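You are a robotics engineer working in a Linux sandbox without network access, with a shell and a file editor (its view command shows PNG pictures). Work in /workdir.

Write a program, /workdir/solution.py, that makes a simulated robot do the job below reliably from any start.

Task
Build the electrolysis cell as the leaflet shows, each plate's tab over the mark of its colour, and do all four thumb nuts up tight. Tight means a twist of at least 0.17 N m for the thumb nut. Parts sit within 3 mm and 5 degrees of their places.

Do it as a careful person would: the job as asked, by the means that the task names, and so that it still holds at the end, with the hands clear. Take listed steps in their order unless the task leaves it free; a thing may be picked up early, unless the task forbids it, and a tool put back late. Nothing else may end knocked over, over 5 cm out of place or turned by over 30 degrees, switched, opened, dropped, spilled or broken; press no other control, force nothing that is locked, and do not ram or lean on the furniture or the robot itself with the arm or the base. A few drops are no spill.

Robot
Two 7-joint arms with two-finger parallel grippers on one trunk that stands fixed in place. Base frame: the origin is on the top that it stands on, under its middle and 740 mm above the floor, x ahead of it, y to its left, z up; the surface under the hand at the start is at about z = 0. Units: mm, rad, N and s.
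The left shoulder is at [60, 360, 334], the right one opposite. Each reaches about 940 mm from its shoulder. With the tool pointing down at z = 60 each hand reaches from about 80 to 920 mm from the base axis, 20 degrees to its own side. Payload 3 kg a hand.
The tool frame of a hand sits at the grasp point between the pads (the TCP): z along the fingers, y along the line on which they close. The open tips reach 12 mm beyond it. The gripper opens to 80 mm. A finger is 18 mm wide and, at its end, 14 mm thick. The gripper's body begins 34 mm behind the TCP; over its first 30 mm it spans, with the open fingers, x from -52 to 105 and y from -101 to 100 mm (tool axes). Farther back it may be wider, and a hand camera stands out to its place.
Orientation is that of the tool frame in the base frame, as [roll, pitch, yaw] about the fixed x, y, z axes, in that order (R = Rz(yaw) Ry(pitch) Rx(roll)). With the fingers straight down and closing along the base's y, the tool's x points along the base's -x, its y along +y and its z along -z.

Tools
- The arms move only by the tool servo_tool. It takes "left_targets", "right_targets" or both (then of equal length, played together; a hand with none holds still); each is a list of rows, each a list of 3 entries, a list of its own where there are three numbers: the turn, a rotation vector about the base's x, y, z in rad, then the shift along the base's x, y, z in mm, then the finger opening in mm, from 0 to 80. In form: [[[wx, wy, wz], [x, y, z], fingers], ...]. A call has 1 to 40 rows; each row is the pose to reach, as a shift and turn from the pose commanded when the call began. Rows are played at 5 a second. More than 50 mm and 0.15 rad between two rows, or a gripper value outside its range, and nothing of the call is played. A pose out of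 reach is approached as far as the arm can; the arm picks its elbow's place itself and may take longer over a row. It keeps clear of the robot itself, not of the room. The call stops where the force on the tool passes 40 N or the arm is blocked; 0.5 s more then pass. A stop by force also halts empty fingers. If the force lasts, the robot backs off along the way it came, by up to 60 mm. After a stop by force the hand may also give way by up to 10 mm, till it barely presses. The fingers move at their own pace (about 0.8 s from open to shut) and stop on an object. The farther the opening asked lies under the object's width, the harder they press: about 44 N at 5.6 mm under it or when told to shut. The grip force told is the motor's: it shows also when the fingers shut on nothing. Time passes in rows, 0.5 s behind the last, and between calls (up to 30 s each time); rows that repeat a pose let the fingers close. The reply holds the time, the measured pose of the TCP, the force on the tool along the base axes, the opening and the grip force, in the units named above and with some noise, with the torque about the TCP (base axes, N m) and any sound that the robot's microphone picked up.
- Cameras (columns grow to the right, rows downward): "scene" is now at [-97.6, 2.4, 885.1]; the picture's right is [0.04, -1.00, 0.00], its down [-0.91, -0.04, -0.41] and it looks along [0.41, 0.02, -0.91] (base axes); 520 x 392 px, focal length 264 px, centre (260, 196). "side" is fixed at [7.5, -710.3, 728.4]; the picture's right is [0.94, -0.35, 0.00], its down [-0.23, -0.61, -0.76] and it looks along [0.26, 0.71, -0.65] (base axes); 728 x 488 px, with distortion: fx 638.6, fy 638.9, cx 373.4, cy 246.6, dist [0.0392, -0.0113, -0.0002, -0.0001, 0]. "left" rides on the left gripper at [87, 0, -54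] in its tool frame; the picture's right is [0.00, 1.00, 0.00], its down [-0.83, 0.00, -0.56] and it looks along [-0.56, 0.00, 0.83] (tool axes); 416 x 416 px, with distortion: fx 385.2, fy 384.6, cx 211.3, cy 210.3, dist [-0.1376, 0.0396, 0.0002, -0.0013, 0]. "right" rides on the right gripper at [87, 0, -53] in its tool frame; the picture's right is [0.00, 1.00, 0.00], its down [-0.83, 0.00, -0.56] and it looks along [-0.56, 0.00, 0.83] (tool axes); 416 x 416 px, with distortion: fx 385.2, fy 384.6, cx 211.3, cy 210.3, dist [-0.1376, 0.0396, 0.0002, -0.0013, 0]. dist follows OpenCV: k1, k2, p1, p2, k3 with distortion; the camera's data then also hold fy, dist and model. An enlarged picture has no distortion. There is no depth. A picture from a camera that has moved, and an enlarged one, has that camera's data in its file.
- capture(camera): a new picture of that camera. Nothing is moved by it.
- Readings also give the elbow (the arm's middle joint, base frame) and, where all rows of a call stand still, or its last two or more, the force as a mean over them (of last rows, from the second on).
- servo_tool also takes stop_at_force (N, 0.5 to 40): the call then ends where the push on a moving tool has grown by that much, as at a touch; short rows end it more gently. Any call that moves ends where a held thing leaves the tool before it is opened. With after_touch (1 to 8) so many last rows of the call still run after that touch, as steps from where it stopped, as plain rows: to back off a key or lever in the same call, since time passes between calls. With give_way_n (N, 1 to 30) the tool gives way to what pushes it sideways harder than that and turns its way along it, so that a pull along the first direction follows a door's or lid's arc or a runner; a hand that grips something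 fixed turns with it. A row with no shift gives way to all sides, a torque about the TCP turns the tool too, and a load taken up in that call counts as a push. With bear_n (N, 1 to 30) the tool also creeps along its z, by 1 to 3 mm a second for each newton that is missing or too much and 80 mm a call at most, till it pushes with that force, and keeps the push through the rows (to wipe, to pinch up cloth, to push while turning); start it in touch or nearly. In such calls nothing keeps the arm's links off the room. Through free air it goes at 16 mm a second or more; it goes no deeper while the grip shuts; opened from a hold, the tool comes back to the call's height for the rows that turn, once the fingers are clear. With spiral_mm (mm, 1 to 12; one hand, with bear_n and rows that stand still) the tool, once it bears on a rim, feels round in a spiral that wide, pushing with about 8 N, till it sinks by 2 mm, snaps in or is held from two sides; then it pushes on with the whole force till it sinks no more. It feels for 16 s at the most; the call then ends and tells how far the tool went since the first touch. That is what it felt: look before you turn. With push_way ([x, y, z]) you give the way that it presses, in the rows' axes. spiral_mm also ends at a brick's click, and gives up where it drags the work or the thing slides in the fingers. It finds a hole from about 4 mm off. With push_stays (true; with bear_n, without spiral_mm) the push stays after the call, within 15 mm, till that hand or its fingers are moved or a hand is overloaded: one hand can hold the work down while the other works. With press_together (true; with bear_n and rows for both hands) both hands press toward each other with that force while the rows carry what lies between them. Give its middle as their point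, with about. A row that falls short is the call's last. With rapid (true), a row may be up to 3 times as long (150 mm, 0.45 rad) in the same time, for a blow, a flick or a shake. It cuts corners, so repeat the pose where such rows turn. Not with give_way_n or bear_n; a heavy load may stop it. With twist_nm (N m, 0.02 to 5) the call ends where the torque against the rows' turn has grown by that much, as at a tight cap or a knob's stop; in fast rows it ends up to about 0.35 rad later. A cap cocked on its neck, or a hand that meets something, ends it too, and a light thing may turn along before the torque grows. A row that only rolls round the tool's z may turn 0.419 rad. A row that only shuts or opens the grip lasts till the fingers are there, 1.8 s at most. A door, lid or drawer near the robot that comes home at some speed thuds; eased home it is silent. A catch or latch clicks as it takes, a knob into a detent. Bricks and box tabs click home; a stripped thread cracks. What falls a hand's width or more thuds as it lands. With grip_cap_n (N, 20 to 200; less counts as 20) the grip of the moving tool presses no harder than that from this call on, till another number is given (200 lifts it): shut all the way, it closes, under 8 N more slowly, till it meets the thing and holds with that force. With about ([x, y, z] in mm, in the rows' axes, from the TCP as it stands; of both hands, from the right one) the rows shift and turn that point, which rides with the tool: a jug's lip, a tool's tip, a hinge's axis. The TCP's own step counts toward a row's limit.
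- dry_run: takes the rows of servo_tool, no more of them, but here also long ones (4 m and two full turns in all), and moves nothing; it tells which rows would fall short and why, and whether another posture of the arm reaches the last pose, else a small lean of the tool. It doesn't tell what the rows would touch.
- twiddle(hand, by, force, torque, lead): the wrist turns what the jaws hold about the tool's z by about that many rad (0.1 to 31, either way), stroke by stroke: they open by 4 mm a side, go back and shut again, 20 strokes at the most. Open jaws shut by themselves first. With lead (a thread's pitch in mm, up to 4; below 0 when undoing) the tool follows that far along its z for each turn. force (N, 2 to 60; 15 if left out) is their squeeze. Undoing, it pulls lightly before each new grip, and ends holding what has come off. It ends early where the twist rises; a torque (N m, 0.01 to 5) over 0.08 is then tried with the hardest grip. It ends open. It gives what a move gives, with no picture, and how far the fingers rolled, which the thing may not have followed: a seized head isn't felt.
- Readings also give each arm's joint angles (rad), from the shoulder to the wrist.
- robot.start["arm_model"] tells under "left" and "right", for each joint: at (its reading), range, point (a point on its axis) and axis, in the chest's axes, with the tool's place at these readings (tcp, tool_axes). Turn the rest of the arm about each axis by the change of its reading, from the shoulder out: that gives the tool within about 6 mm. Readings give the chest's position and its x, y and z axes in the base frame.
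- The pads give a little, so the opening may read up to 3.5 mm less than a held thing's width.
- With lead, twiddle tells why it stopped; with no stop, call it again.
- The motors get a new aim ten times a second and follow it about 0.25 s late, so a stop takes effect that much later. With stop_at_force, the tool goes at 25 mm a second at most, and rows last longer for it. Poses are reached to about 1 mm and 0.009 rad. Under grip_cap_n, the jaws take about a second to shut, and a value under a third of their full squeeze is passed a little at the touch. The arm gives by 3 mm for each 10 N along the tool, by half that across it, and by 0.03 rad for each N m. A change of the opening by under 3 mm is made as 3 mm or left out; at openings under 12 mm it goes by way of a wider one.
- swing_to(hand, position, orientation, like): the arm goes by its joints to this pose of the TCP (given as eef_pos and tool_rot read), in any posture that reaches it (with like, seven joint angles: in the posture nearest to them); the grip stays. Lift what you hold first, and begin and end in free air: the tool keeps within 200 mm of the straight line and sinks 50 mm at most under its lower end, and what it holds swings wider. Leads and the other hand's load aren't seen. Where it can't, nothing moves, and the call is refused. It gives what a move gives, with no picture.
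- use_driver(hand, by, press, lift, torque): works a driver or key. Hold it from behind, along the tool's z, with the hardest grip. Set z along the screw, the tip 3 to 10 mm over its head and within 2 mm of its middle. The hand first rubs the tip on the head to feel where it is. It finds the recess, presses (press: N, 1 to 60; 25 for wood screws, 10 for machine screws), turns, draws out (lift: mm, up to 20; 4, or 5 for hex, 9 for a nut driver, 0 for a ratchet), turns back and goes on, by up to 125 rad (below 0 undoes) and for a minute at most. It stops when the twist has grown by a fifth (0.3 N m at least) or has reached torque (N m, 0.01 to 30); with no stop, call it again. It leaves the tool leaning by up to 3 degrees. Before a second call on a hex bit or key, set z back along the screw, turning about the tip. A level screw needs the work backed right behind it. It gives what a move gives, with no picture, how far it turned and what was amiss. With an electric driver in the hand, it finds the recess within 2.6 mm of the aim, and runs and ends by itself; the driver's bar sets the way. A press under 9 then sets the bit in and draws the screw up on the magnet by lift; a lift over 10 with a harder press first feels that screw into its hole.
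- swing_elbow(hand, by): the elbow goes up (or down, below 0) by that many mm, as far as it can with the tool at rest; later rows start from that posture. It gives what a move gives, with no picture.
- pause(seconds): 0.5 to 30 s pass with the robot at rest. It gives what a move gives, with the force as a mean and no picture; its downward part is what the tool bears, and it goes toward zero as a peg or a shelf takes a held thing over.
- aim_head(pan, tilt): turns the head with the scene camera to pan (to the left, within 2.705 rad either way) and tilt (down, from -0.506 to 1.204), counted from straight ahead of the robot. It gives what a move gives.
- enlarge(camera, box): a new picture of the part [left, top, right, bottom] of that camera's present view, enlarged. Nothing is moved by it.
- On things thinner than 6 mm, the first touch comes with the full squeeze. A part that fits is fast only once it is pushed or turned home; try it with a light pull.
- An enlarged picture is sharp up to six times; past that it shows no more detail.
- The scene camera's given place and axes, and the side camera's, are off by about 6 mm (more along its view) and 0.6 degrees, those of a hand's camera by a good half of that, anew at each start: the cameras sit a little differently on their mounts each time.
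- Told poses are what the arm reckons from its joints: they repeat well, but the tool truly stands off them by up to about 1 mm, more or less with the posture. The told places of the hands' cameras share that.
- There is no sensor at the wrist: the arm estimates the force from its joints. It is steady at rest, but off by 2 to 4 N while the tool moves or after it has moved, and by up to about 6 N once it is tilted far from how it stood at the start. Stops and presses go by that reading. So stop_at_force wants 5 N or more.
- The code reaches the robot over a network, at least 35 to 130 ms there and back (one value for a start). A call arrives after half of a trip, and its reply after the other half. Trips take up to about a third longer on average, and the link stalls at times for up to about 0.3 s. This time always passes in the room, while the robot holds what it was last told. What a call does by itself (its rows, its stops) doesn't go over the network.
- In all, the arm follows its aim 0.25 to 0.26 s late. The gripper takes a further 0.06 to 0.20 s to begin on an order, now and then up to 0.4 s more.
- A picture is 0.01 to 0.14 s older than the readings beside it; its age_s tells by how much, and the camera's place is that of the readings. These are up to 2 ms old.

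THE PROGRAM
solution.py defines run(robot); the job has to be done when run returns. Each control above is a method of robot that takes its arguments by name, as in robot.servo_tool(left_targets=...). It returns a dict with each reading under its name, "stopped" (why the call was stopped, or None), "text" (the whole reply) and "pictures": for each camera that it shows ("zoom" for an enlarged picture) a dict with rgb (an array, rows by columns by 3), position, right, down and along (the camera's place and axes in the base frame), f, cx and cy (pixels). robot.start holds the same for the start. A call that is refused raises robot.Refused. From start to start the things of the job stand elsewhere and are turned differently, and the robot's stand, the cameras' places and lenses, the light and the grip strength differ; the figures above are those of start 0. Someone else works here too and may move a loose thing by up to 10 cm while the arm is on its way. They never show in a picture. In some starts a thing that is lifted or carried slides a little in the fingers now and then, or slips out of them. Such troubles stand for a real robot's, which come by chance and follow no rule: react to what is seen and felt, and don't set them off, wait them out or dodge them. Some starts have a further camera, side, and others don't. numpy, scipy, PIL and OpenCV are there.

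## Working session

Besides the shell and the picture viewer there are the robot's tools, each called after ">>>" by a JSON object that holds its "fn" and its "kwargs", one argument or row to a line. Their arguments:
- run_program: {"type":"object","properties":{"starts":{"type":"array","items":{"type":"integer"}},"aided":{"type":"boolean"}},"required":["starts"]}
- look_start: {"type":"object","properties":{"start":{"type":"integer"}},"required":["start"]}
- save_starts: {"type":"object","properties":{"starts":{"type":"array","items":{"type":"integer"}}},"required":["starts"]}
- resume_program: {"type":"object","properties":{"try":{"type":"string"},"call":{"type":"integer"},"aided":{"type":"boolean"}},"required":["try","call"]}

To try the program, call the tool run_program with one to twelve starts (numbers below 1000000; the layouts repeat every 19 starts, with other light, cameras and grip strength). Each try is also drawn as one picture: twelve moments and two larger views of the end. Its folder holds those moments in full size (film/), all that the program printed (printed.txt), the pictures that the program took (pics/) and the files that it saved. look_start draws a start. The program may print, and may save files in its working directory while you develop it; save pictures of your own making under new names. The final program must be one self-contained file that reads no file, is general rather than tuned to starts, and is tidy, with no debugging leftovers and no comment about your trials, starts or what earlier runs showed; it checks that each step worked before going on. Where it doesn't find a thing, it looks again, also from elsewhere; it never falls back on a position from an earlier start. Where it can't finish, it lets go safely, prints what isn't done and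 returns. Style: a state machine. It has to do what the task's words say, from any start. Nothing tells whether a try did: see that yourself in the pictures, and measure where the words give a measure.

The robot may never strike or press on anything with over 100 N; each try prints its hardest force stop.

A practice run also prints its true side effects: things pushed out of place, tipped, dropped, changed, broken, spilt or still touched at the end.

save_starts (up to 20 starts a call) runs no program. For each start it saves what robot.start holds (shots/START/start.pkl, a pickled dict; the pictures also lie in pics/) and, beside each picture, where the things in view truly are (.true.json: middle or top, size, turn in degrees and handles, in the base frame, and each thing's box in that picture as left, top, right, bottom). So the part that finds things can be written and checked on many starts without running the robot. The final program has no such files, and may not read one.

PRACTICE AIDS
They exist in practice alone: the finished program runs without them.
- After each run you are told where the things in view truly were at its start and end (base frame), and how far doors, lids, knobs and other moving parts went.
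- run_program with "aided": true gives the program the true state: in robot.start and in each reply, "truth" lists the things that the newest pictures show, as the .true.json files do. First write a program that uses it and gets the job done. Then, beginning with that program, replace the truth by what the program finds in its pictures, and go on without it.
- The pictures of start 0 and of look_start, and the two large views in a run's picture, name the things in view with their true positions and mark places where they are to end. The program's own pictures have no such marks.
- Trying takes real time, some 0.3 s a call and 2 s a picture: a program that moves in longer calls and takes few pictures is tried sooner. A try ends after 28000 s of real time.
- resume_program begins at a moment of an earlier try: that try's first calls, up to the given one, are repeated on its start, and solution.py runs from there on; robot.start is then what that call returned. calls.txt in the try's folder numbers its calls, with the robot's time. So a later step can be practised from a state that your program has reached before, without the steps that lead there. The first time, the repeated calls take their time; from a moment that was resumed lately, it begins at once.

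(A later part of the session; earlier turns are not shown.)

```bash
cd /workdir/dev; cat m3_shapes.py m4_sight.py
```

```text
# ---------------------------------------------------------------- what the things look like

PLAIN, RED, YELLOW, BLUE, DARK, TINT = range(6)


@dataclass
class Box:
    pose: np.ndarray
    half: np.ndarray

    def at(self, T):
        return Box(T @ self.pose, self.half)

    def grown(self, margin):
        return Box(self.pose, self.half + margin)

    def corners(self):
        return carry(self.pose, np.array(list(itertools.product((-1, 1), repeat=3))) * self.half)

    def wires(self):
        """Points along the twelve edges."""
        lines = []
        for axis, a, b in itertools.product(range(3), (-1, 1), (-1, 1)):
            steps = np.linspace(-1, 1, 2 + int(self.half[axis] / 1.5))
            lines.append(np.roll(np.c_[steps, a + 0 * steps, b + 0 * steps], axis, 1))
        return carry(self.pose, np.concatenate(lines) * self.half)


def box(x, y, z):
    """The box over these three ranges."""
    ranges = np.array([x, y, z], float)
    return Box(pose(ranges.mean(1)), abs(ranges[:, 1] - ranges[:, 0]) / 2)


def crossings(starts, ways, solid):
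    """Where lines enter and leave a box, in units of their ways."""
    starts = (starts - solid.pose[:3, 3]) @ solid.pose[:3, :3]
    ways = ways @ solid.pose[:3, :3] + 1e-9
    a, b = (-solid.half - starts) / ways, (solid.half - starts) / ways
    return np.minimum(a, b).max(-1), np.maximum(a, b).min(-1)


def hidden(eye, points, boxes):
    """Which points lie behind one of the boxes."""
    behind = np.zeros(len(points), bool)
    for solid in boxes:
        enter, leave = crossings(eye, points - eye, solid)
        behind |= (enter < leave) & (enter < 1) & (leave > 0)
    return behind


@dataclass
class Hold:
    """A portion of a part that the fingers can close on along its y."""
    solid: Box
    bite: float                 # how far the fingertips reach past its top
    offsets: tuple = (0,)       # the places along its x
    cost: float = 0.0


ALONG_THE_SIDES = (0, -8, 8, -17, 17, -27, 27)


class Shape:
    """A thing's edges, colours, bulk and holds in its own frame."""

    def __init__(self, name, turns=2, squeeze=30, fixture=False):
        self.name, self.turns, self.squeeze, self.fixture = name, turns, squeeze, fixture
        self.holds = []
        self.boxes, self.covers = [], []    # its bulk, and what of it hides its own edges
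        self.rims = np.zeros((0, 7))    # x, y, lowest z, highest z, outward x, outward y, colour
        self.posts = np.zeros((0, 8))   # a point on a cylinder's axis, the axis, radius, colour
        self.spots = np.zeros((0, 4))   # a point and its colour; a negative one is absent there

    def rim(self, xy, outward, z, colour):
        count = len(xy)
        rows = np.c_[xy, np.tile(z, (count, 1)), np.broadcast_to(outward, (count, 2)), np.full(count, colour)]
        self.rims = np.r_[self.rims, rows]

    def spot(self, xs, ys, z, colour):
        self.spots = np.r_[self.spots, [(x, y, z, colour) for x in xs for y in ys]]

    def slab(self, x, y, z, colour=PLAIN, spacing=4.5, solid=True):
        corners = np.array([(x[0], y[0]), (x[1], y[0]), (x[1], y[1]), (x[0], y[1])], float)
        for a, b in zip(corners, np.roll(corners, -1, 0)):
            length = np.linalg.norm(b - a)
            along = (b - a) / length
            steps = np.linspace(2, length - 2, max(1, round(length / spacing)))
            self.rim(a + steps[:, None] * along, (along[1], -along[0]), z, colour)
        if solid:
            self.boxes.append(box(x, y, z))

    def circle(self, x, y, radius, z, colour=PLAIN, count=12, hole=True):
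        angles = np.arange(count) * math.tau / count
        ring = np.c_[np.cos(angles), np.sin(angles)]
        self.rim((x, y) + radius * ring, -ring if hole else ring, z, colour)

    def ring_of_spots(self, radius, z, colour, count=8):
        for angle in np.arange(count) * math.tau / count:
            self.spot([radius * math.cos(angle)], [radius * math.sin(angle)], z, colour)

    def post(self, a, b, radius, count, colour=PLAIN):
        axis = np.subtract(b, a) / math.dist(a, b)
        self.posts = np.r_[self.posts, [(*p, *axis, radius, colour) for p in np.linspace(a, b, count)]]

    def with_parts(self, parts, outlined):
        """This shape with parts on their level seats; only those of the outlined shapes add their edges."""
        whole = copy.deepcopy(self)
        for part, seat in parts:
            whole.covers += [solid.grown(-0.5) for solid in part.bulk(seat)]
            if part in outlined:
                R, shift, rims, posts = seat[:3, :3], seat[:3, 3], part.rims, part.posts
                whole.rims = np.r_[whole.rims, np.c_[rims[:, :2] @ R[:2, :2].T + shift[:2], rims[:, 2:4] + shift[2],
                                                     rims[:, 4:6] @ R[:2, :2].T, rims[:, 6]]]
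                whole.posts = np.r_[whole.posts, np.c_[carry(seat, posts[:, :3]), posts[:, 3:6] @ R.T, posts[:, 6:]]]
        return whole

    def without_colours(self):
        plain = copy.copy(self)
        plain.spots = np.zeros((0, 4))
        return plain

    def bulk(self, T):
        return [solid.at(T) for solid in self.boxes]

    def edges(self, eye):
        """The edges that show from the eye: points, tangents, outward ways, colours and weights."""
        rims, posts = self.rims, self.posts
        near, far = (rims[:, 3], rims[:, 2]) if eye[2] > 0 else (rims[:, 2], rims[:, 3])
        sight = eye - np.c_[rims[:, :2], near]
        facing = (sight[:, :2] * rims[:, 4:6]).sum(1)
        crease = facing * abs(near - far) > 0.007 * (sight ** 2).sum(1)
        outward = np.c_[rims[:, 4:6], 0 * near]
        tangent = np.cross((0, 0, 1), outward)
        side = np.cross(posts[:, 3:6], eye - posts[:, :3])
        side /= np.linalg.norm(side, axis=1, keepdims=True)
        groups = [(np.c_[rims[:, :2], np.where(facing > 0, far, near)], tangent, outward, rims[:, 6], 1 + 0 * near),
                  (np.c_[rims[:, :2], near][crease], tangent[crease], outward[crease],
                   np.full(crease.sum(), PLAIN), np.full(crease.sum(), 0.4))]
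        groups += [(posts[:, :3] + s * posts[:, 6:7] * side, posts[:, 3:6], s * side, posts[:, 7], np.ones(len(posts)))
                   for s in (-1, 1)]
        columns = [np.concatenate(column) for column in zip(*groups)]
        shown = ~hidden(eye, columns[0], self.covers)
        return [column[shown] for column in columns]


PIN_X, ROD_X, ROD_Y = 37.0, 26.0, 40.0
PLATE_TOP, STACK_FOOT, PIN_TOP, ROD_TOP = 12.0, 30.0, 60.0, 80.0
RODS = [(ROD_X, ROD_Y), (-ROD_X, -ROD_Y), (ROD_X, -ROD_Y), (-ROD_X, ROD_Y)]
SLOTS = [(-95, -65), (0, -75), (95, -75), (-95, 75), (0, 75)]


def sheet_shape(name, thickness, colour=PLAIN, tab=None):
    shape, z = Shape(name, 1 if tab else 2, squeeze=20), (-thickness / 2, thickness / 2)
    shape.slab((-46, 46), (-28, 28), z, colour)
    shape.holds.append(Hold(shape.boxes[0], 10, ALONG_THE_SIDES))
    for x in (-PIN_X, PIN_X):
        shape.circle(x, 0, 3.6, (z[1], z[1]), count=8)
    if colour != PLAIN:
        shape.spot((-40, -27, 27, 40), (-22, -10, 10, 22), z[1], colour)
        shape.spot((-13, 0, 13), (-23.5, 23.5), z[1], colour)
    if tab:
        shape.slab((46, 70), (-8, 8), z, tab, spacing=3)
        shape.spot((50, 54, 58, 62, 66), (-4, 0, 4), z[1], tab)
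        shape.spot((38, 50, 58, 66, 77), (-15, 15), z[1], -tab)
        shape.spot((-20, 0, 20, 40, 77), (0,), z[1], -tab)
        shape.ring_of_spots(12, z[1], -YELLOW)
    return shape


def gasket_shape():
    shape = sheet_shape("gasket", 3, RED)
    shape.circle(0, 0, 19, (-1.5, 1.5), RED, count=28)
    shape.ring_of_spots(12, 1.5, -RED)
    shape.spot((-54, 54), (-20, 0, 20), 1.5, -RED)
    shape.spot((-30, 0, 30), (-35, 35), 1.5, -RED)
    wall = box((-9, 9), (17, 46), (-1.5, 1.5))      # between its window and its end
    shape.holds += [Hold(wall.at(flat(0, 0, 0, s * math.pi / 2)), 6.5, cost=1.5) for s in (-1, 1)]
    return shape


def membrane_shape():
    shape = sheet_shape("membrane frame", 4)
    shape.circle(0, 0, 19, (1.2, 1.2), YELLOW, count=28, hole=False)
    for radius, colour in ((7, YELLOW), (15, YELLOW), (24, -YELLOW)):
        shape.ring_of_spots(radius, 2, colour)
    return shape


def block_shape():
    shape = Shape("top block")
    shape.slab((-46, 46), (-28, 28), (-9, 9))
    shape.holds.append(Hold(shape.boxes[0], 16, ALONG_THE_SIDES))
    for s in (-1, 1):
        shape.circle(s * PIN_X, 0, 3.6, (9, 9), count=8)
        shape.post((s * 52, s * 17, 0), (s * 59, s * 17, 0), 3.0, 4)
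        shape.boxes.append(box((s * 46, s * 61), (s * 13, s * 21), (-4, 4)))
    shape.spot((-40, -20, 0, 20, 40), (-21, 0, 21), 9, TINT)
    shape.spot((-40, -20, 0, 20, 40), (-37, 37), 0, -TINT)
    shape.spot((-55, 55), (-17, 0, 17), 0, -TINT)
    return shape


def bar_shape():
    shape = Shape("clamp bar")
    shape.slab((-50, 50), (-8, 8), (-4, 4), BLUE, spacing=3.5)
    faces = box((-50, 50), (-4, 4), (-8, 8)).at(pose(turn=(math.pi / 2, 0, 0)))
    shape.holds += [Hold(shape.boxes[0], 7, ALONG_THE_SIDES), Hold(faces, 5, cost=1.0)]
    for x in (-ROD_Y, ROD_Y):
        shape.circle(x, 0, 3.6, (4, 4), count=8)
    shape.spot((-46, -32, -20, -7, 7, 20, 32, 46), (-4.5, 4.5), 4, BLUE)
    shape.spot((-42, -21, 0, 21, 42), (-17, 17), 0, -BLUE)
    shape.spot((-59, 59), (-3, 3), 0, -BLUE)
    return shape


def nut_shape():
    """A knurled wheel on a collar."""
    shape = Shape("thumb nut", turns=0)
    shape.circle(0, 0, 11.9, (-2.5, 7.5), YELLOW, count=32, hole=False)
    shape.circle(0, 0, 6.5, (-7.5, -7.5), YELLOW, count=12, hole=False)
    shape.circle(0, 0, 3.2, (7.5, 7.5), count=12)
    shape.post((0, 0, -1), (0, 0, 6), 12.1, 3, YELLOW)
    shape.post((0, 0, -6), (0, 0, -4), 6.5, 2, YELLOW)
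    shape.ring_of_spots(7.5, 5, YELLOW)
    shape.ring_of_spots(19, 2, -YELLOW)
    for yaw in np.arange(4) * math.pi / 4:
        shape.boxes += [box((-r, r), (-0.41 * r, 0.41 * r), z).at(flat(0, 0, 0, yaw))
                        for r, z in ((11, (-2.5, 7.5)), (6, (-7.5, -2.5)))]
    shape.covers = [solid.grown(-0.4) for solid in shape.boxes[::2]]
    across = box((-5, 5), (-12, 12), (-2.5, 7.5))
    shape.holds = [Hold(across.at(flat(0, 0, 0, n * math.pi / 12)), 12.5) for n in range(12)]
    return shape


def cell_shape():
    shape = Shape("cell base", turns=1, fixture=True)
    shape.slab((-79.3, 79.3), (-59.3, 59.3), (0, PLATE_TOP), spacing=12)
    for x, colour in (((53.15, 76.85), BLUE), ((-76.85, -53.15), RED)):
        shape.slab(x, (-12.85, 36.85), (12.2, 12.2), colour, spacing=2.5, solid=False)
        shape.spot(np.linspace(*x, 5)[1:-1], (-8, 0, 8, 16), 12.2, colour)
        shape.spot(np.linspace(*x, 5)[1:-1], (-21, 45), 12.2, -colour)
    shape.covers = [box((-46, 46), (-28, 28), (PLATE_TOP, STACK_FOOT))]
    shape.boxes += shape.covers
    for s in (-1, 1):
        shape.boxes.append(box((s * 46, s * 61), (s * 13, s * 21), (17, 25)))
        shape.boxes.append(box((s * PIN_X - 2.5, s * PIN_X + 2.5), (-2.5, 2.5), (STACK_FOOT, PIN_TOP)))
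    for x, y in RODS:
        shape.post((x, y, 20), (x, y, 68), 2.9, 8)
        shape.post((x, y, 73.5), (x, y, 78.5), 2.9, 4)
        shape.circle(x, y, 2.4, (ROD_TOP, ROD_TOP), count=10, hole=False)
        shape.boxes.append(box((x - 2.7, x + 2.7), (y - 2.7, y + 2.7), (PLATE_TOP, ROD_TOP)))
    return shape


def tray_shape(name, half_x, half_y):
    shape = Shape(name, turns=1, fixture=True)
    shape.slab((-half_x, half_x), (-half_y, half_y), (0, 4), spacing=8)
    for inset, colour in ((8, TINT), (-10, -TINT)):
        x, y = half_x - inset, half_y - inset
        shape.spot(np.linspace(-x, x, 7), (-y, y), 4, colour)
        shape.spot((-x, x), np.linspace(-y, y, 7), 4, colour)
    return shape


def sheet_tray_shape():
    shape = tray_shape("sheet tray", 135, 135)
    for (x, y), side in itertools.product(SLOTS, (-27.5, 27.5)):
        shape.slab((x - 20, x + 20), (y + side - 3, y + side + 3), (4, 18), spacing=8)
    return shape


def bar_tray_shape():
    shape = tray_shape("bar tray", 80, 110)
    for x in (-52, -8):
        shape.slab((x - 3, x + 3), (-60, 60), (4, 14), spacing=8)
    shape.boxes += [box((53.5, 58.5), (y - 2.5, y + 2.5), (4, 16)) for y in (-75, -25, 25, 75)]
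    return shape


def leaflet_shape():
    """The leaning board: its frame lies on the middle of its foot, with x toward the wall."""
    shape = Shape("leaflet", turns=1, fixture=True)
    side, slope = LEAFLET_WIDTH / 2, math.atan2(LEAFLET_HEIGHT, LEAFLET_DEPTH)
    shape.post((0, 5 - side, 2), (0, side - 5, 2), 0, 30)
    for y in (-side, side):
        shape.post((4, y, 7), (LEAFLET_DEPTH - 4, y, LEAFLET_HEIGHT - 3), 0, 20)
    board = box((0, math.hypot(LEAFLET_DEPTH, LEAFLET_HEIGHT)), (-side, side), (-2, 2))
    shape.boxes = [board.at(pose(turn=(0, -slope, 0)))]
    return shape


GASKET, MEMBRANE, BLOCK, BAR, NUT = gasket_shape(), membrane_shape(), block_shape(), bar_shape(), nut_shape()
ANODE, CATHODE = sheet_shape("anode plate", 3, DARK, RED), sheet_shape("cathode plate", 3, tab=BLUE)
CELL, SHEET_TRAY, BAR_TRAY, LEAFLET = cell_shape(), sheet_tray_shape(), bar_tray_shape(), leaflet_shape()


# ---------------------------------------------------------------- seeing

WAYS = 8
UNKNOWN = 0.4
FREE = (50, 50, 20, 0.6, 0.6, 0.6)
STANDING = (50, 50, 4, 0.004, 0.004, 0.6)
LEVEL = (50, 50, 0.1, 0.001, 0.001, 0.6)


def ramp(value, low, high):
    return np.clip((value - low) / (high - low), 0, 1)


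def colours(rgb):
    """How well each pixel fits each colour, in the order PLAIN, RED, YELLOW, BLUE, DARK, TINT."""
    light = np.log(np.maximum(rgb, 0) + 10)
    a, b = light[..., 0] - light[..., 1], light[..., 1] - light[..., 2]
    return np.stack([0 * a, ramp(a - 0.4 * np.maximum(b, 0), 0.2, 0.5), ramp(b - abs(a), 0.06, 0.26),
                     ramp(-a - b, 0.4, 0.8), ramp(-light.max(-1), -4.4, -3.95), ramp(-a - b, -0.01, 0.11)], -1)


class Camera:
    """What is learnt about a camera: how it sits on its mount, and how it shows the table's grey."""

    def __init__(self):
        self.mount, self.grey = np.eye(4), None


def told_pose(picture):
    T = pose(picture["position"])
    T[:3, :3] = Rotation.from_matrix(np.array([picture[axis] for axis in ("right", "down", "along")]).T).as_matrix()
    return T


class View:
    """Pictures from one place, joined into one without distortion or colour cast."""

    def __init__(self, camera, pictures, blocks=(), focal=None, told=None):
        first = pictures[0]
        self.camera, self.blocks, self.focal = camera, list(blocks), focal or first["f"]
        self.told = told_pose(first) if told is None else told
        spans = [(np.array([(0, 0), p["rgb"].shape[1::-1]]) - (p["cx"], p["cy"])) * self.focal / p["f"] for p in pictures]
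        margin = 10 if "dist" in first else 0
        self.centre = margin - np.min(spans, (0, 1)) - 0.5
        size = tuple(int(n) for n in np.max(spans, (0, 1)) + self.centre + margin + 1)
        wanted = np.array([[self.focal, 0, self.centre[0]], [0, self.focal, self.centre[1]], [0, 0, 1]])
        total, weights = 0, 0
        for p in pictures:
            lens = np.array([[p["f"], 0, p["cx"] - 0.5], [0, p.get("fy", p["f"]), p["cy"] - 0.5], [0, 0, 1]])
            u, v = cv2.initUndistortRectifyMap(lens, np.array(p.get("dist", np.zeros(5)), float), None, wanted,
                                               size, cv2.CV_32FC1)
            rows, columns = p["rgb"].shape[:2]
            weight = np.clip(np.minimum.reduce([u, v, columns - 1 - u, rows - 1 - v]), 0, 40)[..., None]
            total += weight * cv2.remap(p["rgb"].astype(np.float32), u, v, cv2.INTER_CUBIC, None, cv2.BORDER_REPLICATE)
            weights += weight
        self.known = np.pad(weights[1:-1, 1:-1, 0] > 1.5, 1)
        rgb = cv2.GaussianBlur(total / np.maximum(weights, 1e-3), (0, 0), 0.6)
        if camera.grey is None:
            pixels = rgb[::3, ::3][self.known[::3, ::3]]
            camera.grey = np.median(pixels[pixels.sum(1) > np.percentile(pixels.sum(1), 40)], 0)
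        self.rgb = rgb * np.float32(160 / camera.grey)
        self.grain = 0.8 + float(np.median(np.linalg.norm(self.rgb[2::3, ::3] - self.rgb[:-2:3, ::3], axis=2)))
        self.layers = {}

    @property
    def pose(self):
        return self.told @ self.camera.mount

    @property
    def eye(self):
        return self.pose[:3, 3]

    def without(self, blocks):
        """The same view, blind where these boxes are."""
        view = copy.copy(self)
        view.blocks, view.layers = self.blocks + list(blocks), {}
        return view

    def project(self, points):
        T = self.pose
        seen = (points - T[:3, 3]) @ T[:3, :3]
        return seen[..., :2] / np.maximum(seen[..., 2:], 1.0) * self.focal + self.centre

    def shows(self, points, blocks=()):
        column, row = np.round(self.project(points)).astype(int).T
        rows, columns = self.known.shape
        inside = self.known[np.clip(row, 0, rows - 1), np.clip(column, 0, columns - 1)]
        return inside & ~hidden(self.eye, points, self.blocks + list(blocks))

    def maps(self, shrink):
        """The picture, shrunk, as layers: edges by their way, then colours, then their absence."""
        if shrink not in self.layers:
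            rows, columns = np.array(self.known.shape) // shrink
            small, known = (cv2.resize(np.float32(image[:rows * shrink, :columns * shrink]), (columns, rows),
                                       interpolation=cv2.INTER_AREA) for image in (self.rgb, self.known))
            light = np.log(np.maximum(small, 0) + 25)
            dx, dy = cv2.Sobel(light, -1, 1, 0, scale=0.125), cv2.Sobel(light, -1, 0, 1, scale=0.125)
            straight, slanted = (cv2.GaussianBlur(t.sum(2), (0, 0), 0.7) for t in (dx * dx - dy * dy, 2 * dx * dy))
            layers = []
            for angle in np.arange(WAYS) * math.tau / WAYS:
                edge = np.sqrt(np.maximum(0, straight * math.cos(angle) + slanted * math.sin(angle) -
                                          0.5 * np.hypot(straight, slanted)))
                layers.append(edge / (edge + 0.015))
            tints = list(np.moveaxis(colours(small), -1, 0))
            layers = np.array(layers + tints + [1 - tint for tint in tints], np.float32)
            pixels = (np.stack(np.meshgrid(range(columns), range(rows)), -1) + 0.5) * shrink - 0.5
            far = carry(self.pose, 2000 * np.dstack([(pixels - self.centre) / self.focal, np.ones((rows, columns))]))
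            blind = (known < 1) | hidden(self.eye, far.reshape(-1, 3), self.blocks).reshape(rows, columns)
            blind[[0, -1]] = blind[:, [0, -1]] = True
            layers[:, cv2.dilate(np.uint8(blind), None) > 0] = UNKNOWN
            self.layers[shrink] = layers
        return self.layers[shrink]


def grid(centre, reach, step):
    """Points on a level grid around the centre."""
    reach = np.broadcast_to(reach, 2)
    x, y = np.meshgrid(*(np.arange(-(r // step), r // step + 1) * step for r in reach))
    return np.c_[x.ravel(), y.ravel(), np.zeros(x.size)] + centre


def scan(shape, view, turned, places, cell=2.5):
    """How well the shape, turned like this, fits the view at each of the places."""
    middle = places.mean(0)
    shrink = max(1, round(cell * view.focal / np.linalg.norm(middle - view.eye)))
    layers = view.maps(shrink)
    R, camera = turned[:3, :3], view.pose
    points, tangents, _, _, weights = shape.edges((view.eye - middle) @ R)
    picked = np.flatnonzero(weights == 1)
    picked = picked[::max(1, len(picked) // 40)]
    points, tangents = points[picked] @ R.T, tangents[picked] @ R.T
    along = view.project(middle + points + tangents) - view.project(middle + points)
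    layer = np.round(np.arctan2(along[:, 0], -along[:, 1]) * WAYS / math.pi).astype(int) % WAYS
    colour = shape.spots[:, 3].astype(int)
    layer = np.r_[layer, WAYS + np.where(colour > 0, colour, TINT + 1 - colour)]
    shares = np.r_[np.full(len(points), 1 / len(points)), np.full(len(colour), 1 / max(1, len(colour)))]
    offsets = np.float32(np.r_[points, shape.spots[:, :3] @ R.T] @ camera[:3, :3])
    origins = np.float32((places - camera[:3, 3]) @ camera[:3, :3])
    scale = np.float32(view.focal / shrink) / np.maximum(origins[:, None, 2] + offsets[:, 2], 1)
    column, row = (np.clip((origins[:, None, k] + offsets[:, k]) * scale + float(view.centre[k] + 0.5) / shrink,
                           0, layers.shape[2 - k] - 1).astype(np.int32) for k in (0, 1))
    return layers[layer, row, column] @ np.float32(shares / shares.sum())


def match(shape, T, view, reach, blocks=()):
    """Finds the shape's edges within reach pixels: points, their normals, offsets, weights, qualities."""
    points, tangents, outward, colour, weights = shape.edges(carry(inverse(T), view.eye))
    shown = view.shows(carry(T, points), blocks)
    if not shown.any():
        return np.zeros((0, 3)), np.zeros((0, 2)), np.zeros(0), np.zeros(0), np.zeros(0)
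    points, tangents, outward, colour, weights = (a[shown] for a in (points, tangents, outward, colour, weights))
    at = view.project(carry(T, points))
    along = view.project(carry(T, points + tangents)) - at
    length = np.linalg.norm(along, axis=1, keepdims=True) + 1e-9
    normal = along[:, ::-1] * (1, -1) / length
    normal *= np.where(((view.project(carry(T, points + outward)) - at) * normal).sum(1) < 0, -1, 1)[:, None]
    steps = np.arange(-2 * math.ceil(reach) - 5, 2 * math.ceil(reach) + 6) / 2
    profile = 0
    for k in (-1, -0.5, 0, 0.5, 1):
        line = at + k * along * np.clip(1.0, 1.2 / length, 3 / length)
        samples = np.float32(line[:, None] + steps[:, None] * normal[:, None])
        profile += cv2.remap(view.rgb, samples[..., 0], samples[..., 1], cv2.INTER_LINEAR) / 5
    step = np.linalg.norm(profile[:, 2:] - profile[:, :-2], axis=2)
    before, here, after = step[:, 3:-5], step[:, 4:-4], step[:, 5:-3]
    tint = np.take_along_axis(colours(profile), colour.astype(int)[:, None, None], 2)[..., 0]
    gate = np.where(colour[:, None] == PLAIN, 1, 0.3 + 0.7 * ramp(tint[:, :-10] - tint[:, 10:], 0, 0.5))
    quality = ((here >= before) & (here > after)) * gate * here ** 2 / (here ** 2 + view.grain ** 2)
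    steps = steps[5:-5]
    best = (quality * here ** 0.3 * np.exp(-0.7 * (steps / reach) ** 2)).argmax(1)
    before, here, after, quality = (a[np.arange(len(best)), best] for a in (before, here, after, quality))
    offset = steps[best] + np.clip(0.25 * (before - after) / np.minimum(before - 2 * here + after, -1e-6), -0.5, 0.5)
    return points, normal, offset, weights, quality


def twist_between(A, B):
    step = inverse(A) @ B
    return np.r_[step[:3, 3], turn_of(step)]


def fit(shape, start, views, slack=FREE, reach=6.0, blocks=(), calibrate=False):
    """The pose near start that lays the shape's edges on those in the views, and how well it does.

    slack: how far it may stray from start, along and about its own axes. With calibrate, the
    camera's place on its mount is fitted too.
    """
    T, camera = start.copy(), views[0].camera
    stiffness = 1 / np.r_[slack, (4, 4, 4, 0.015, 0.015, 0.015)] ** 2
    count = 12 if calibrate else 6
    for share in (1, 0.8, 0.55, 0.35, 0.2, 0.1, 0, 0):
        rows, misses, trusts, spreads = [], [], [], []
        for view in views:
            pixels = max(1.5, share * reach * view.focal / np.linalg.norm(view.eye - T[:3, 3]))
            points, normal, offset, weights, quality = match(shape, T, view, pixels, blocks)
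            relative = inverse(view.pose) @ T
            seen = carry(relative, points)
            pull = np.c_[normal, -(normal * seen[:, :2]).sum(1) / seen[:, 2]] * view.focal / seen[:, 2:]
            own = pull @ relative[:3, :3]
            rows.append(np.c_[own, np.cross(points, own), -pull, -np.cross(seen, pull)][:, :count])
            misses.append(offset)
            trusts.append(weights * quality)
            spreads.append(np.full(len(offset), 0.35 * pixels))
        rows, misses, trusts, spreads = (np.concatenate(a) for a in (rows, misses, trusts, spreads))
        strayed = np.r_[twist_between(start, T), twist_between(np.eye(4), camera.mount)]
        change = np.zeros(count)
        for _ in range(4):
            weighted = rows.T * trusts / (spreads ** 2 + (misses - rows @ change) ** 2) / 3
            change = np.linalg.solve(weighted @ rows + np.diag(stiffness[:count]),
                                     weighted @ misses - (stiffness * strayed)[:count])
        T = T @ pose(change[:3], change[3:6])
        if calibrate:
            camera.mount = camera.mount @ pose(change[6:9], change[9:])
    return T, agreement(shape, T, views, blocks)


def agreement(shape, T, views, blocks=()):
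    """From 0 to 1: how well the views bear out the shape's edges and colours at this pose."""
    edges, spots = np.array([0.0, 12.0]), np.array([1.0, 3.0])
    for view in views:
        _, _, offset, weights, quality = match(shape, T, view, 2.0, blocks)
        edges += (weights * quality / (1 + offset ** 4)).sum(), weights.sum()
        points = carry(T, shape.spots[:, :3])
        shown = view.shows(points, blocks)
        column, row = np.round(view.project(points[shown])).astype(int).T
        colour = shape.spots[shown, 3].astype(int)
        tint = colours(view.rgb[row, column])[np.arange(len(colour)), abs(colour)]
        spots += np.where(colour > 0, tint, 1 - tint).sum(), len(colour)
    return edges[0] / edges[1] * (ramp(spots[0] / spots[1], 0.2, 0.8) if len(shape.spots) else 1)


def attitudes(shape):
    """The ways in which a thing may lie: flat first, then leaning."""
    if shape is NUT:
        turns = [(lean, 0, 0) for lean in (0.35, 0.84, math.pi / 2, math.pi)]
    elif shape is BAR:
        turns = [(0, 0.2, 0), (0, -0.2, 0), (0.6, 0, 0), (-0.6, 0, 0), (math.pi / 2, 0, 0)]
    elif shape.fixture:
        turns = []
    else:
        turns = [(0.42, 0, 0), (-0.42, 0, 0), (0, 0.3, 0), (0, -0.3, 0)]
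    return [pose()] + [pose(turn=turn) for turn in turns]


def yaws_of(shape, around, spread, step):
    if not shape.turns:
        return np.array([around])
    count = int(min(spread, math.pi / shape.turns) / step)
    return around + np.arange(-count, count + 1) * step


def locate(shape, views, guess, reach, spread, heights=None):
    """The best pose within reach of the guess, turned from it by no more than spread, and its score."""
    places = np.concatenate([grid((*guess[:2, 3], z), reach, 3.0 if reach < 40 else 4.0)
                             for z in heights or [guess[2, 3]]])
    slack = STANDING if shape.fixture else FREE
    fits = []
    for lean in attitudes(shape):
        yaws = yaws_of(shape, yaw_of(guess), spread, 0.03 if shape.fixture else 0.1)
        if shape is NUT and tilt_of(lean) > 0.1:
            yaws = np.arange(12) * math.tau / 12
        turns = [flat(0, 0, 0, yaw) @ lean for yaw in yaws]
        scores = np.array([sum(scan(shape, view, turned, places) for view in views) for turned in turns])
        turn, place = np.unravel_index(scores.argmax(), scores.shape)
        fits.append(fit(shape, moved(turns[turn], places[place]), views, slack))
    T, _ = max(fits, key=lambda found: found[1] - 0.02 * (1 - found[0][2, 2]) - 0.03 * tilt_of(found[0]))
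    return fit(shape, T, views, slack, reach=2.0)


def search(shape, view, places, count, spread=math.pi):
    """Poses and scores of the likeliest things of this shape among the places, the best first."""
    yaws = yaws_of(shape, 0.0, spread, 0.2 if spread > 1 else 0.04)
    strips = np.array_split(places, 1 + len(places) // 2500)
    scores = np.array([np.concatenate([scan(shape, view, flat(0, 0, 0, yaw), strip, 3.5) for strip in strips])
                       for yaw in yaws])
    best, found = scores.max(0), []
    for _ in range(count):
        place = best.argmax()
        found.append(locate(shape, [view], flat(*places[place], yaws[scores[:, place].argmax()]), 12, min(0.3, spread / 4)))
        best[np.linalg.norm(places - places[place], axis=1) < 22] = 0
    found.sort(key=lambda entry: -entry[1])
    return [entry for n, entry in enumerate(found) if all(apart(entry[0], T)[0] > 12 for T, _ in found[:n])]


def best_fit(shape, starts, views, slack, reach, blocks=()):
    """The best of the fits from several starting poses."""
    T, _ = max((fit(shape, start, views, slack, reach, blocks) for start in starts), key=lambda found: found[1])
    return fit(shape, T, views, slack, 1.0, blocks)
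```

```bash
cd /workdir/dev; cat m1_body.py; cat sm.py sv.py lib.py
```

```text
# ---------------------------------------------------------------- the arms
# The right arm is modelled; the left one is its mirror image.

LINKS = ((0, 333, 0), (0, 0, -1), (0, 316, 1), (82.5, 0, 1), (-82.5, 384, -1), (0, 0, 1), (88, 0, 1))
FOOT = np.array([60.0, -360.0, 1.0])
TOOL_LENGTH = 207.0
JOINT_SIGN = np.array([1, 1, 1, -1, 1, -1, 1.0])
JOINT_ZERO = np.array([0, 0, 0, 0, 0, math.pi, math.pi])
JOINT_LOW = np.array([-2.86, -1.725, -2.86, 0.11, -2.86, -0.57, -3.645])
JOINT_HIGH = np.array([2.86, 1.725, 2.86, 3.035, 2.86, 3.12, 2.075])
MIRROR = {"right": np.eye(4), "left": np.diag([1.0, -1, 1, 1])}
PARKED = np.array([0.3, -0.45, 0, 1.4, 0, 1.6, -0.8])

# Spheres that cover an arm: link, centre in the link's frame, radius.
SPHERES = np.array(
    [(0, 0, 0, 40, 78), (0, 0, 0, 90, 72), (0, -85, 0, 50, 70),
     (1, 0, 0, -190, 60), (1, 0, 0, -130, 60), (1, 0, -35, -70, 60), (1, 0, -30, 0, 60), (1, 0, -70, 0, 60),
     (2, 0, 0, 30, 60), (2, 0, 0, 70, 60), (2, 0, -70, 35, 60), (2, 0, -120, 0, 60), (2, 0, -170, 0, 60),
     (3, 0, 0, -100, 58), (3, 40, 30, -40, 56), (3, 82, 60, 0, 55), (3, 82, 20, 0, 55),
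     (4, 0, 0, 20, 55), (4, 0, 0, 60, 55), (4, -45, 45, 30, 56), (4, -82, 100, 0, 58),
     (5, 0, 0, -230, 58), (5, 0, 35, -180, 50), (5, 0, 75, -130, 32), (5, 0, 82, -80, 34),
     (5, 0, 50, 0, 52), (5, 0, 70, 0, 50), (6, 0, 0, 0, 52), (6, 88, 32, 0, 48), (6, 88, -10, 0, 48),
     (7, 0, 0, -140, 47), (7, 0, -65, -122, 28), (7, 87, 0, -54, 22), (7, 55, 0, -75, 22), (7, -20, 0, -70, 32)]
    + [(7, 0, y, z, 33) for y in (-68, -34, 0, 34, 68) for z in (-66, -80)], float)
SPHERE_LINK = SPHERES[:, 0].astype(int)
RADII = SPHERES[:, 4]
UPPER, LOWER = SPHERE_LINK <= 2, SPHERE_LINK >= 5
MOVING = SPHERE_LINK >= 3
# The post that carries the head leans back from the origin.
POST = np.array([(-8, 0, 20, 48), (-5, 0, 60, 30)] + [(-25 - 0.17 * z, 0, z, 30) for z in range(100, 900, 40)], float)
BODY_MARGIN = 31.0
FINGERTIPS = np.array([(x, y, 12.0) for x in (-48, 48) for y in (-56, 56)])


def link_step(i, angle):
    a, d, sin_twist = LINKS[i]
    cos_twist = 1 - abs(sin_twist)
    c, s = np.cos(angle), np.sin(angle)
    zero = np.zeros_like(c)
    rows = [[c, -s, zero, zero + a],
            [s * cos_twist, c * cos_twist, zero - sin_twist, zero - d * sin_twist],
            [s * sin_twist, c * sin_twist, zero + cos_twist, zero + d * cos_twist],
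            [zero, zero, zero, zero + 1]]
    return np.moveaxis(np.array(rows), -1, 0)


def link_frames(q):
    """The right arm's eight frames, the last one at the TCP, for each row of joint angles."""
    q = np.atleast_2d(q) * JOINT_SIGN + JOINT_ZERO
    frames = [np.tile(pose(FOOT), (len(q), 1, 1))]
    for i in range(7):
        frames.append(frames[-1] @ link_step(i, q[:, i]))
    frames[7][:, :3, 3] += TOOL_LENGTH * frames[7][:, :3, 2]
    return np.stack(frames, 1)


def tool_poses(hand, q):
    return MIRROR[hand] @ link_frames(q)[:, 7] @ MIRROR[hand]


def sphere_centres(hand, q):
    frames = link_frames(q)[:, SPHERE_LINK]
    centres = np.einsum("nkij,kj->nki", frames[..., :3, :3], SPHERES[:, 1:4]) + frames[..., :3, 3]
    return centres @ MIRROR[hand][:3, :3]


def postures(hand, T):
    """Joint angles that give the tool pose T, in closed form for a sweep of the last joint."""
    T = MIRROR[hand] @ T @ MIRROR[hand]
    q7 = np.linspace(JOINT_LOW[6], JOINT_HIGH[6], 150) + JOINT_ZERO[6]
    R6 = T[:3, :3] @ link_step(6, q7)[:, :3, :3].transpose(0, 2, 1)
    to_shoulder = FOOT + (0, 0, 333) - (T[:3, 3] - TOOL_LENGTH * T[:3, 2] - 88 * R6[:, :, 0])
    upper, fore = math.hypot(82.5, 316), math.hypot(82.5, 384)
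    cos_elbow = (upper ** 2 + fore ** 2 - (to_shoulder ** 2).sum(1)) / (2 * upper * fore)
    q4 = np.arccos(np.clip(cos_elbow, -1, 1)) - math.pi - math.atan2(82.5, 316) - math.atan2(82.5, 384)
    vx = 82.5 - 82.5 * np.cos(q4) - 316 * np.sin(q4)
    vy = 82.5 * np.sin(q4) - 316 * np.cos(q4) - 384
    v6 = np.einsum("nij,ni->nj", R6, to_shoulder)
    good = np.flatnonzero((abs(cos_elbow) < 0.995) & (abs(v6[:, 2]) < abs(vx)))
    q5 = np.arcsin(v6[good, 2] / vx[good])
    q5 = np.concatenate([q5, math.pi - q5])
    q4, q7, R6, vx, vy, v6 = (a[np.tile(good, 2)] for a in (q4, q7, R6, vx, vy, v6))
    q6 = np.arctan2(vy, vx * np.cos(q5)) - np.arctan2(v6[:, 1], v6[:, 0])
    R3 = R6 @ (link_step(3, q4) @ link_step(4, q5) @ link_step(5, q6))[:, :3, :3].transpose(0, 2, 1)
    q = np.concatenate([
        np.stack([np.arctan2(s * R3[:, 1, 2], s * R3[:, 0, 2]), s * np.arccos(np.clip(R3[:, 2, 2], -1, 1)),
                  np.arctan2(s * R3[:, 2, 1], -s * R3[:, 2, 0]), q4, q5, q6, q7], 1) for s in (1, -1)])
    middle = (JOINT_LOW + JOINT_HIGH) / 2
    q = ((q - JOINT_ZERO) * JOINT_SIGN - middle + math.pi) % math.tau - math.pi + middle
    return q[((q > JOINT_LOW) & (q < JOINT_HIGH)).all(1) & (abs(q[:, 2]) < 2.0)]


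def follow(hand, q, goal):
    """The postures along a straight move from q to the pose goal, or None if it falls short."""
    start = link_frames(q)[0, 7]
    goal = MIRROR[hand] @ goal @ MIRROR[hand]
    distance, angle = apart(start, goal)
    steps = max(1, math.ceil(distance / 25), math.ceil(angle / 0.15))
    path, q = [], np.array(q, float)
    for step in range(1, steps + 1):
        aim = between(start, goal, step / steps)
        for _ in range(12):
            frames = link_frames(q)[0]
            tool = frames[7]
            error = np.r_[aim[:3, 3] - tool[:3, 3], 300 * turn_of(aim[:3, :3] @ tool[:3, :3].T)]
            if np.linalg.norm(error) < 0.5:
                break
            axes = frames[1:, :3, 2] * JOINT_SIGN[:, None]
            J = np.c_[np.cross(axes, tool[:3, 3] - frames[1:, :3, 3]), 300 * axes].T
            for _ in range(2):
                change = J.T @ np.linalg.solve(J @ J.T + 25 * np.eye(6), error)
                J = J * ~(((q >= JOINT_HIGH) & (change > 0)) | ((q <= JOINT_LOW) & (change < 0)))
            q = np.clip(q + change, JOINT_LOW, JOINT_HIGH)
        else:
            return None
        path.append(q)


def gaps(centres, radii, others, other_radii):
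    """The least gap between two sets of spheres, for each posture."""
    squares = ((centres ** 2).sum(-1)[..., None] + (others ** 2).sum(-1)[..., None, :]
               - 2 * centres @ np.swapaxes(others, -1, -2))
    return (np.sqrt(np.maximum(squares, 0)) - radii[:, None] - other_radii).min((1, 2))


def off_slab(points, T, half):
    """How far points lie outside a box with the pose T and these half sizes."""
    d = abs((points - T[:3, 3]) @ T[:3, :3]) - half
    return np.linalg.norm(np.maximum(d, 0), axis=-1) + np.minimum(d.max(-1), 0)


LEAFLET_DEPTH, LEAFLET_WIDTH, LEAFLET_HEIGHT = 193.0, 420.0, 265.0
TABLE_MIDDLE = np.array([330.0, 0, 0])


class Room:
    """What the arms have to keep clear of: each other, the post, the table, the leaflet, the cell."""

    def __init__(self):
        self.leaflet = None
        self.cell = None
        self.load = np.zeros((0, 3))    # the corners of a carried part, in the tool's frame

    def off_leaflet(self, points):
        """How far points lie from the leaflet's stand and from the wall behind it."""
        half = np.array([LEAFLET_DEPTH, LEAFLET_WIDTH, LEAFLET_HEIGHT]) / 2
        slope = self.leaflet[:3, :3] @ (-half[2], 0, half[0]) / math.hypot(half[0], half[2])
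        stand = off_slab(points, self.leaflet @ pose(half * (1, 0, 1)), half)
        stand = np.maximum(stand, (points - self.leaflet[:3, 3]) @ slope - 3)
        return np.minimum(stand, self.leaflet[0, 3] + LEAFLET_DEPTH + 25 - points[..., 0])

    def clearance(self, hand, q, other=PARKED, travelling=False):
        """The room to spare for each posture; below 0 the posture is too close to something."""
        centres = sphere_centres(hand, q)
        moving, radii = centres[:, MOVING], RADII[MOVING]
        spare = [gaps(centres[:, LOWER], RADII[LOWER], centres[:, UPPER], RADII[UPPER]) - BODY_MARGIN,
                 gaps(moving, radii, sphere_centres(OTHER[hand], other)[0], RADII) - BODY_MARGIN,
                 gaps(moving, radii, POST[:, :3], POST[:, 3]) - BODY_MARGIN]
        arm = SPHERE_LINK[MOVING] < 7
        spare.append((moving[:, arm, 2] - radii[arm]).min(1) - 50)
        if travelling:
            tools = tool_poses(hand, q)
            tips = np.r_[FINGERTIPS, self.load] @ tools[:, :3, :3].transpose(0, 2, 1) + tools[:, None, :3, 3]
            moving, radii = np.concatenate([moving, tips], 1), np.r_[radii, np.zeros(tips.shape[1])]
            spare.append((moving[..., 2] - radii).min(1) - 55)
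            if self.cell is not None:
                body = off_slab(moving, self.cell @ pose((0, 0, 45)), np.array([75, 55, 45])) - radii
                spare.append(body.min(1) - 12)
        if self.leaflet is not None:
            spare.append((self.off_leaflet(moving) - radii).min(1) - (25 if travelling else 6))
        return np.min(spare, 0)

    def posture(self, hand, T, near=None, travelling=False):
        """The best clear posture for the tool pose T and its cost, or (None, inf)."""
        q = postures(hand, T)
        q = q[abs(q[:, 4]) < 1.9]
        if len(q) == 0:
            return None, math.inf
        spare = self.clearance(hand, q, travelling=travelling)
        slack = np.minimum(q - JOINT_LOW, JOINT_HIGH - q)
        cost = (np.maximum(0, 1 - slack / (0.3, 0.3, 0.3, 0.12, 0.3, 0.3, 0.45)) ** 2).sum(1) * 2
        cost += 2.5 * np.maximum(0, 1 - spare / 25) + 0.25 * q[:, 2] ** 2 + 0.4 * q[:, 4] ** 2
        if near is not None:
            cost += 0.12 * abs(q - near).sum(1)
        cost[spare < 0] = math.inf
        best = cost.argmin()
        return (q[best], cost[best]) if cost[best] < math.inf else (None, math.inf)

    def glide(self, hand, q, goal, travelling=False):
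        """The posture after a straight move from q to the goal, or None if that is not clear."""
        path = follow(hand, q, goal)
        if path is None:
            return None
        spare = self.clearance(hand, np.r_[[q], path], travelling=travelling)
        return path[-1] if spare.min() > min(0, spare[0]) - 3 else None

    def above(self, hand, q, height):
        """The posture higher up from which the tool can glide to where it is at q, or None."""
        tool = tool_poses(hand, q)[0]
        inward = (TABLE_MIDDLE - tool[:3, 3]) * (1, 1, 0)
        inward /= np.linalg.norm(inward) + 1e-6
        for up, aside in ((1, 0), (1, 0.5), (0.6, 0), (0.6, 0.6), (0.3, 0.3)):
            high = self.glide(hand, q, moved(tool, height * (aside * inward + (0, 0, up))))
            if high is not None:
                return high
        return None

    def roll_range(self, hand, q):
        """How far the tool can roll back and forth about its z by the last joint alone."""
        reaches = []
        for way in (-1, 1):
            angles = np.arange(1, 30) * 0.2
            sweep = q + np.outer(angles * way * MIRROR[hand][1, 1], np.eye(7)[6])
            clear = (self.clearance(hand, sweep) > 0) & (sweep[:, 6] > JOINT_LOW[6] + 0.4) & (sweep[:, 6] < JOINT_HIGH[6] - 0.4)
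            reaches.append(0.2 * np.argmin(clear))
        return reaches

    def leg_clear(self, hand, a, b, other):
        """Whether the joints can go straight from a to b, no closer to anything than at the ends."""
        q = np.linspace(a, b, 3 + int(abs(b - a).max() / 0.06))
        tools = tool_poses(hand, q)[:, :3, 3]
        chord = np.linspace(tools[0], tools[-1], 30)
        if np.linalg.norm(tools[:, None] - chord, axis=2).min(1).max() > 160:
            return False
        if tools[:, 2].min() < min(tools[0, 2], tools[-1, 2]) - 35:
            return False
        spare = self.clearance(hand, q, other, travelling=True)
        return spare.min() >= min(0, spare[0], spare[-1]) - 1.5

    def waypoints(self, hand, ends, scattered):
        """Postures that a way between the ends may lead through: above them, over the table, or at random."""
        stops, chance = [], np.random.default_rng(0)
        for end in ends:
            tool = tool_poses(hand, end)[0]
            outward = tool[:3, 3] - MIRROR[hand][:3, :3] @ FOOT
            outward *= (1, 1, 0) / np.linalg.norm(outward[:2])
            for out, up in ((0, 90), (90, 70), (-70, 130)):
                path = follow(hand, end, moved(tool, out * outward + (0, 0, up)))
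                if path is not None:
                    stops.append(path[-1])
            stops += [np.array([q1, -0.15, 0, 2.2, 0, 1.1, end[6]]) for q1 in (-1.2, -0.5, 0.1, 0.6, 1.0)]
            for spread in (0.2, 0.5) * scattered:
                near = np.clip(chance.normal(end, spread, (40, 7)), JOINT_LOW + 0.1, JOINT_HIGH - 0.1)
                stops += list(near[np.argsort(-self.clearance(hand, near, travelling=True))[:15]])
        return np.array(stops)

    def route(self, hand, start, goal, other, barred=()):
        """The postures to swing through from start to goal: the shortest chain of clear legs."""
        def usable_leg(a, b):
            refused = any(abs(a - first).max() < 0.1 and abs(b - last).max() < 0.1 for first, last in barred)
            return not refused and self.leg_clear(hand, a, b, other)

        if usable_leg(start, goal):
            return [goal]
        for scattered in (False, True):
            stops = self.waypoints(hand, (start, goal), scattered)
            stops = np.r_[[start, goal], stops[self.clearance(hand, stops, other, travelling=True) > 5]]
            length = abs(stops[:, None] - stops).max(2) + 0.2 * abs(stops[:, None] - stops).sum(2) + 0.8
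            frontier, seen = [(0.0, 0.0, [0])], set()
            while frontier:
                _, so_far, chain = heapq.heappop(frontier)
                last = chain[-1]
                if last in seen or (len(chain) > 1 and not usable_leg(stops[chain[-2]], stops[last])):
                    continue
                if last == 1:
                    return list(stops[chain[1:]])
                seen.add(last)
                for n in set(range(len(stops))) - seen:
                    further = so_far + length[last, n]
                    heapq.heappush(frontier, (further + length[n, 1] * (n != 1), further, chain + [n]))
        raise Trouble(f"the {hand} arm has no clear way")
import sys,glob,re
for r in sys.argv[1:]:
  for f in sorted(glob.glob(f'/workdir/runs/{r}*/log.txt')):
    out=[];step=None
    for n,l in enumerate(open(f),1):
        if l.startswith('TROUBLE'): out.append(f'\n   !{n}:'+l[8:].strip()[:90])
        elif l.startswith(('SHIFT','SET_DOWN','SURVEY','SEARCH','GIVE_UP','REVISIT')): out.append(f'{l.split()[0].lower()}@{n}')
        elif l.startswith('END'): out.append('\n   '+' '.join(l.split()[:2]))
        elif 'Traceback' in l or 'NOROUTE' in l or 'REFUSED' in l or 'passed its limit' in l: out.append(f'\n   ?{n}:'+l.strip()[:150])
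    print(f.split('/')[3],' '.join(out))
# sv.py run:look[:what] ...   what: p part, c cell, f fixtures, h held, l loose
from lib import *
ims=[];lab=[]
cols=int(sys.argv[1]); W=int(sys.argv[2])
for a in sys.argv[3:]:
    r,i,*w=a.split(':'); w=''.join(w); v=view(r,int(i)); d=v.d; it=[]
    if 'p' in w and d['part']: it.append((SH[d['part'][0]],d['part'][1]))
    if 'h' in w and d['held'] is not None: it.append((SH[d['part'][0]],d['tool']@d['held']))
    if 'c' in w: it.append((CELL,d['cell']))
    if 'f' in w: it+=[(SH[n],T) for n,T in d['fixtures']]
    if 'l' in w: it+=[(SH[n],T) for n,T in d['loose']]
    ims.append(draw(v,it)); lab.append(a+' '+d['state'])
mont(ims,cols,W,'/workdir/v/a.png',lab)
import sys,glob,pickle; sys.path.insert(0,'/workdir/dev')
from load import *
from mont import mont
for _f in ('m0_head','m1_body','m2_arms','m3_shapes','m4_sight','m5_plan','m6_world','m7_job'):
    exec(compile(open(f'/workdir/dev/{_f}.py').read(),_f,'exec'))
np.set_printoptions(precision=2,suppress=True,linewidth=200)
NAMES={'cell gasket':GASKET,'anode plate':ANODE,'cathode plate':CATHODE,'membrane frame':MEMBRANE,'top cell block':BLOCK,'clamp bar':BAR,'thumb nut':NUT,'cell base':CELL}
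SH={s.name:s for s in (GASKET,ANODE,CATHODE,MEMBRANE,BLOCK,BAR,NUT,CELL,SHEET_TRAY,BAR_TRAY,LEAFLET)}
def tpose(t):
    T=flat(*t['centre'],math.radians(t['yaw'])); n=t['name']
    if 'anode' in n: T=T@flat(12,0,0,math.pi)
    if 'cathode' in n: T=T@flat(-12,0,0,0)
    if 'bar' in n: T=T@flat(0,0,0,math.pi/2)
    if 'base' in n: T[2,3]=0
    if n=='leaflet': T=T@flat(0,-96.5,-133,math.pi/2)
    return T
def fingers_at(tool,w): return [box((-12,12),(s*(w/2-2),s*(w/2+32)),(-34,14)).at(tool) for s in(-1,1)]
def draw(v,items,k=2,blocks=()):
    im=cv2.resize(np.uint8(np.clip(v.rgb[:,:,::-1],0,255)),None,fx=k,fy=k,interpolation=cv2.INTER_CUBIC)
    for sh,T in items:
        if T is None: continue
        p,n,o,w,q=match(sh,T,v,2.0,blocks)
        for u,g in zip(v.project(carry(T,p)),q/(1+o**4)):
            cv2.circle(im,tuple(int(x) for x in np.round(((u+.5)*k-.5)*8)),9,(0,255,0) if g>.4 else (255,0,255),-1,cv2.LINE_AA,3)
    return im
_C={}
def views(run):
    if run not in _C: _C.clear(); _C[run]=pickle.load(open(glob.glob(f'/workdir/runs/*{run}/views.pkl')[0],'rb'))
    return _C[run]
def view(run,i):
    d=views(run)[i]; v=View.__new__(View); v.camera=Camera(); v.camera.mount=d['mount']
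    v.rgb=np.float32(d['rgb']); v.told,v.focal,v.centre,v.grain,v.layers=d['told'],d['focal'],d['centre'],d['grain'],{}
    v.known=np.unpackbits(d['known'])[:v.rgb.shape[0]*v.rgb.shape[1]].reshape(v.rgb.shape[:2])>0
    v.blocks=fingers_at(d['tool'],d['width']); v.d=d
    return v
```

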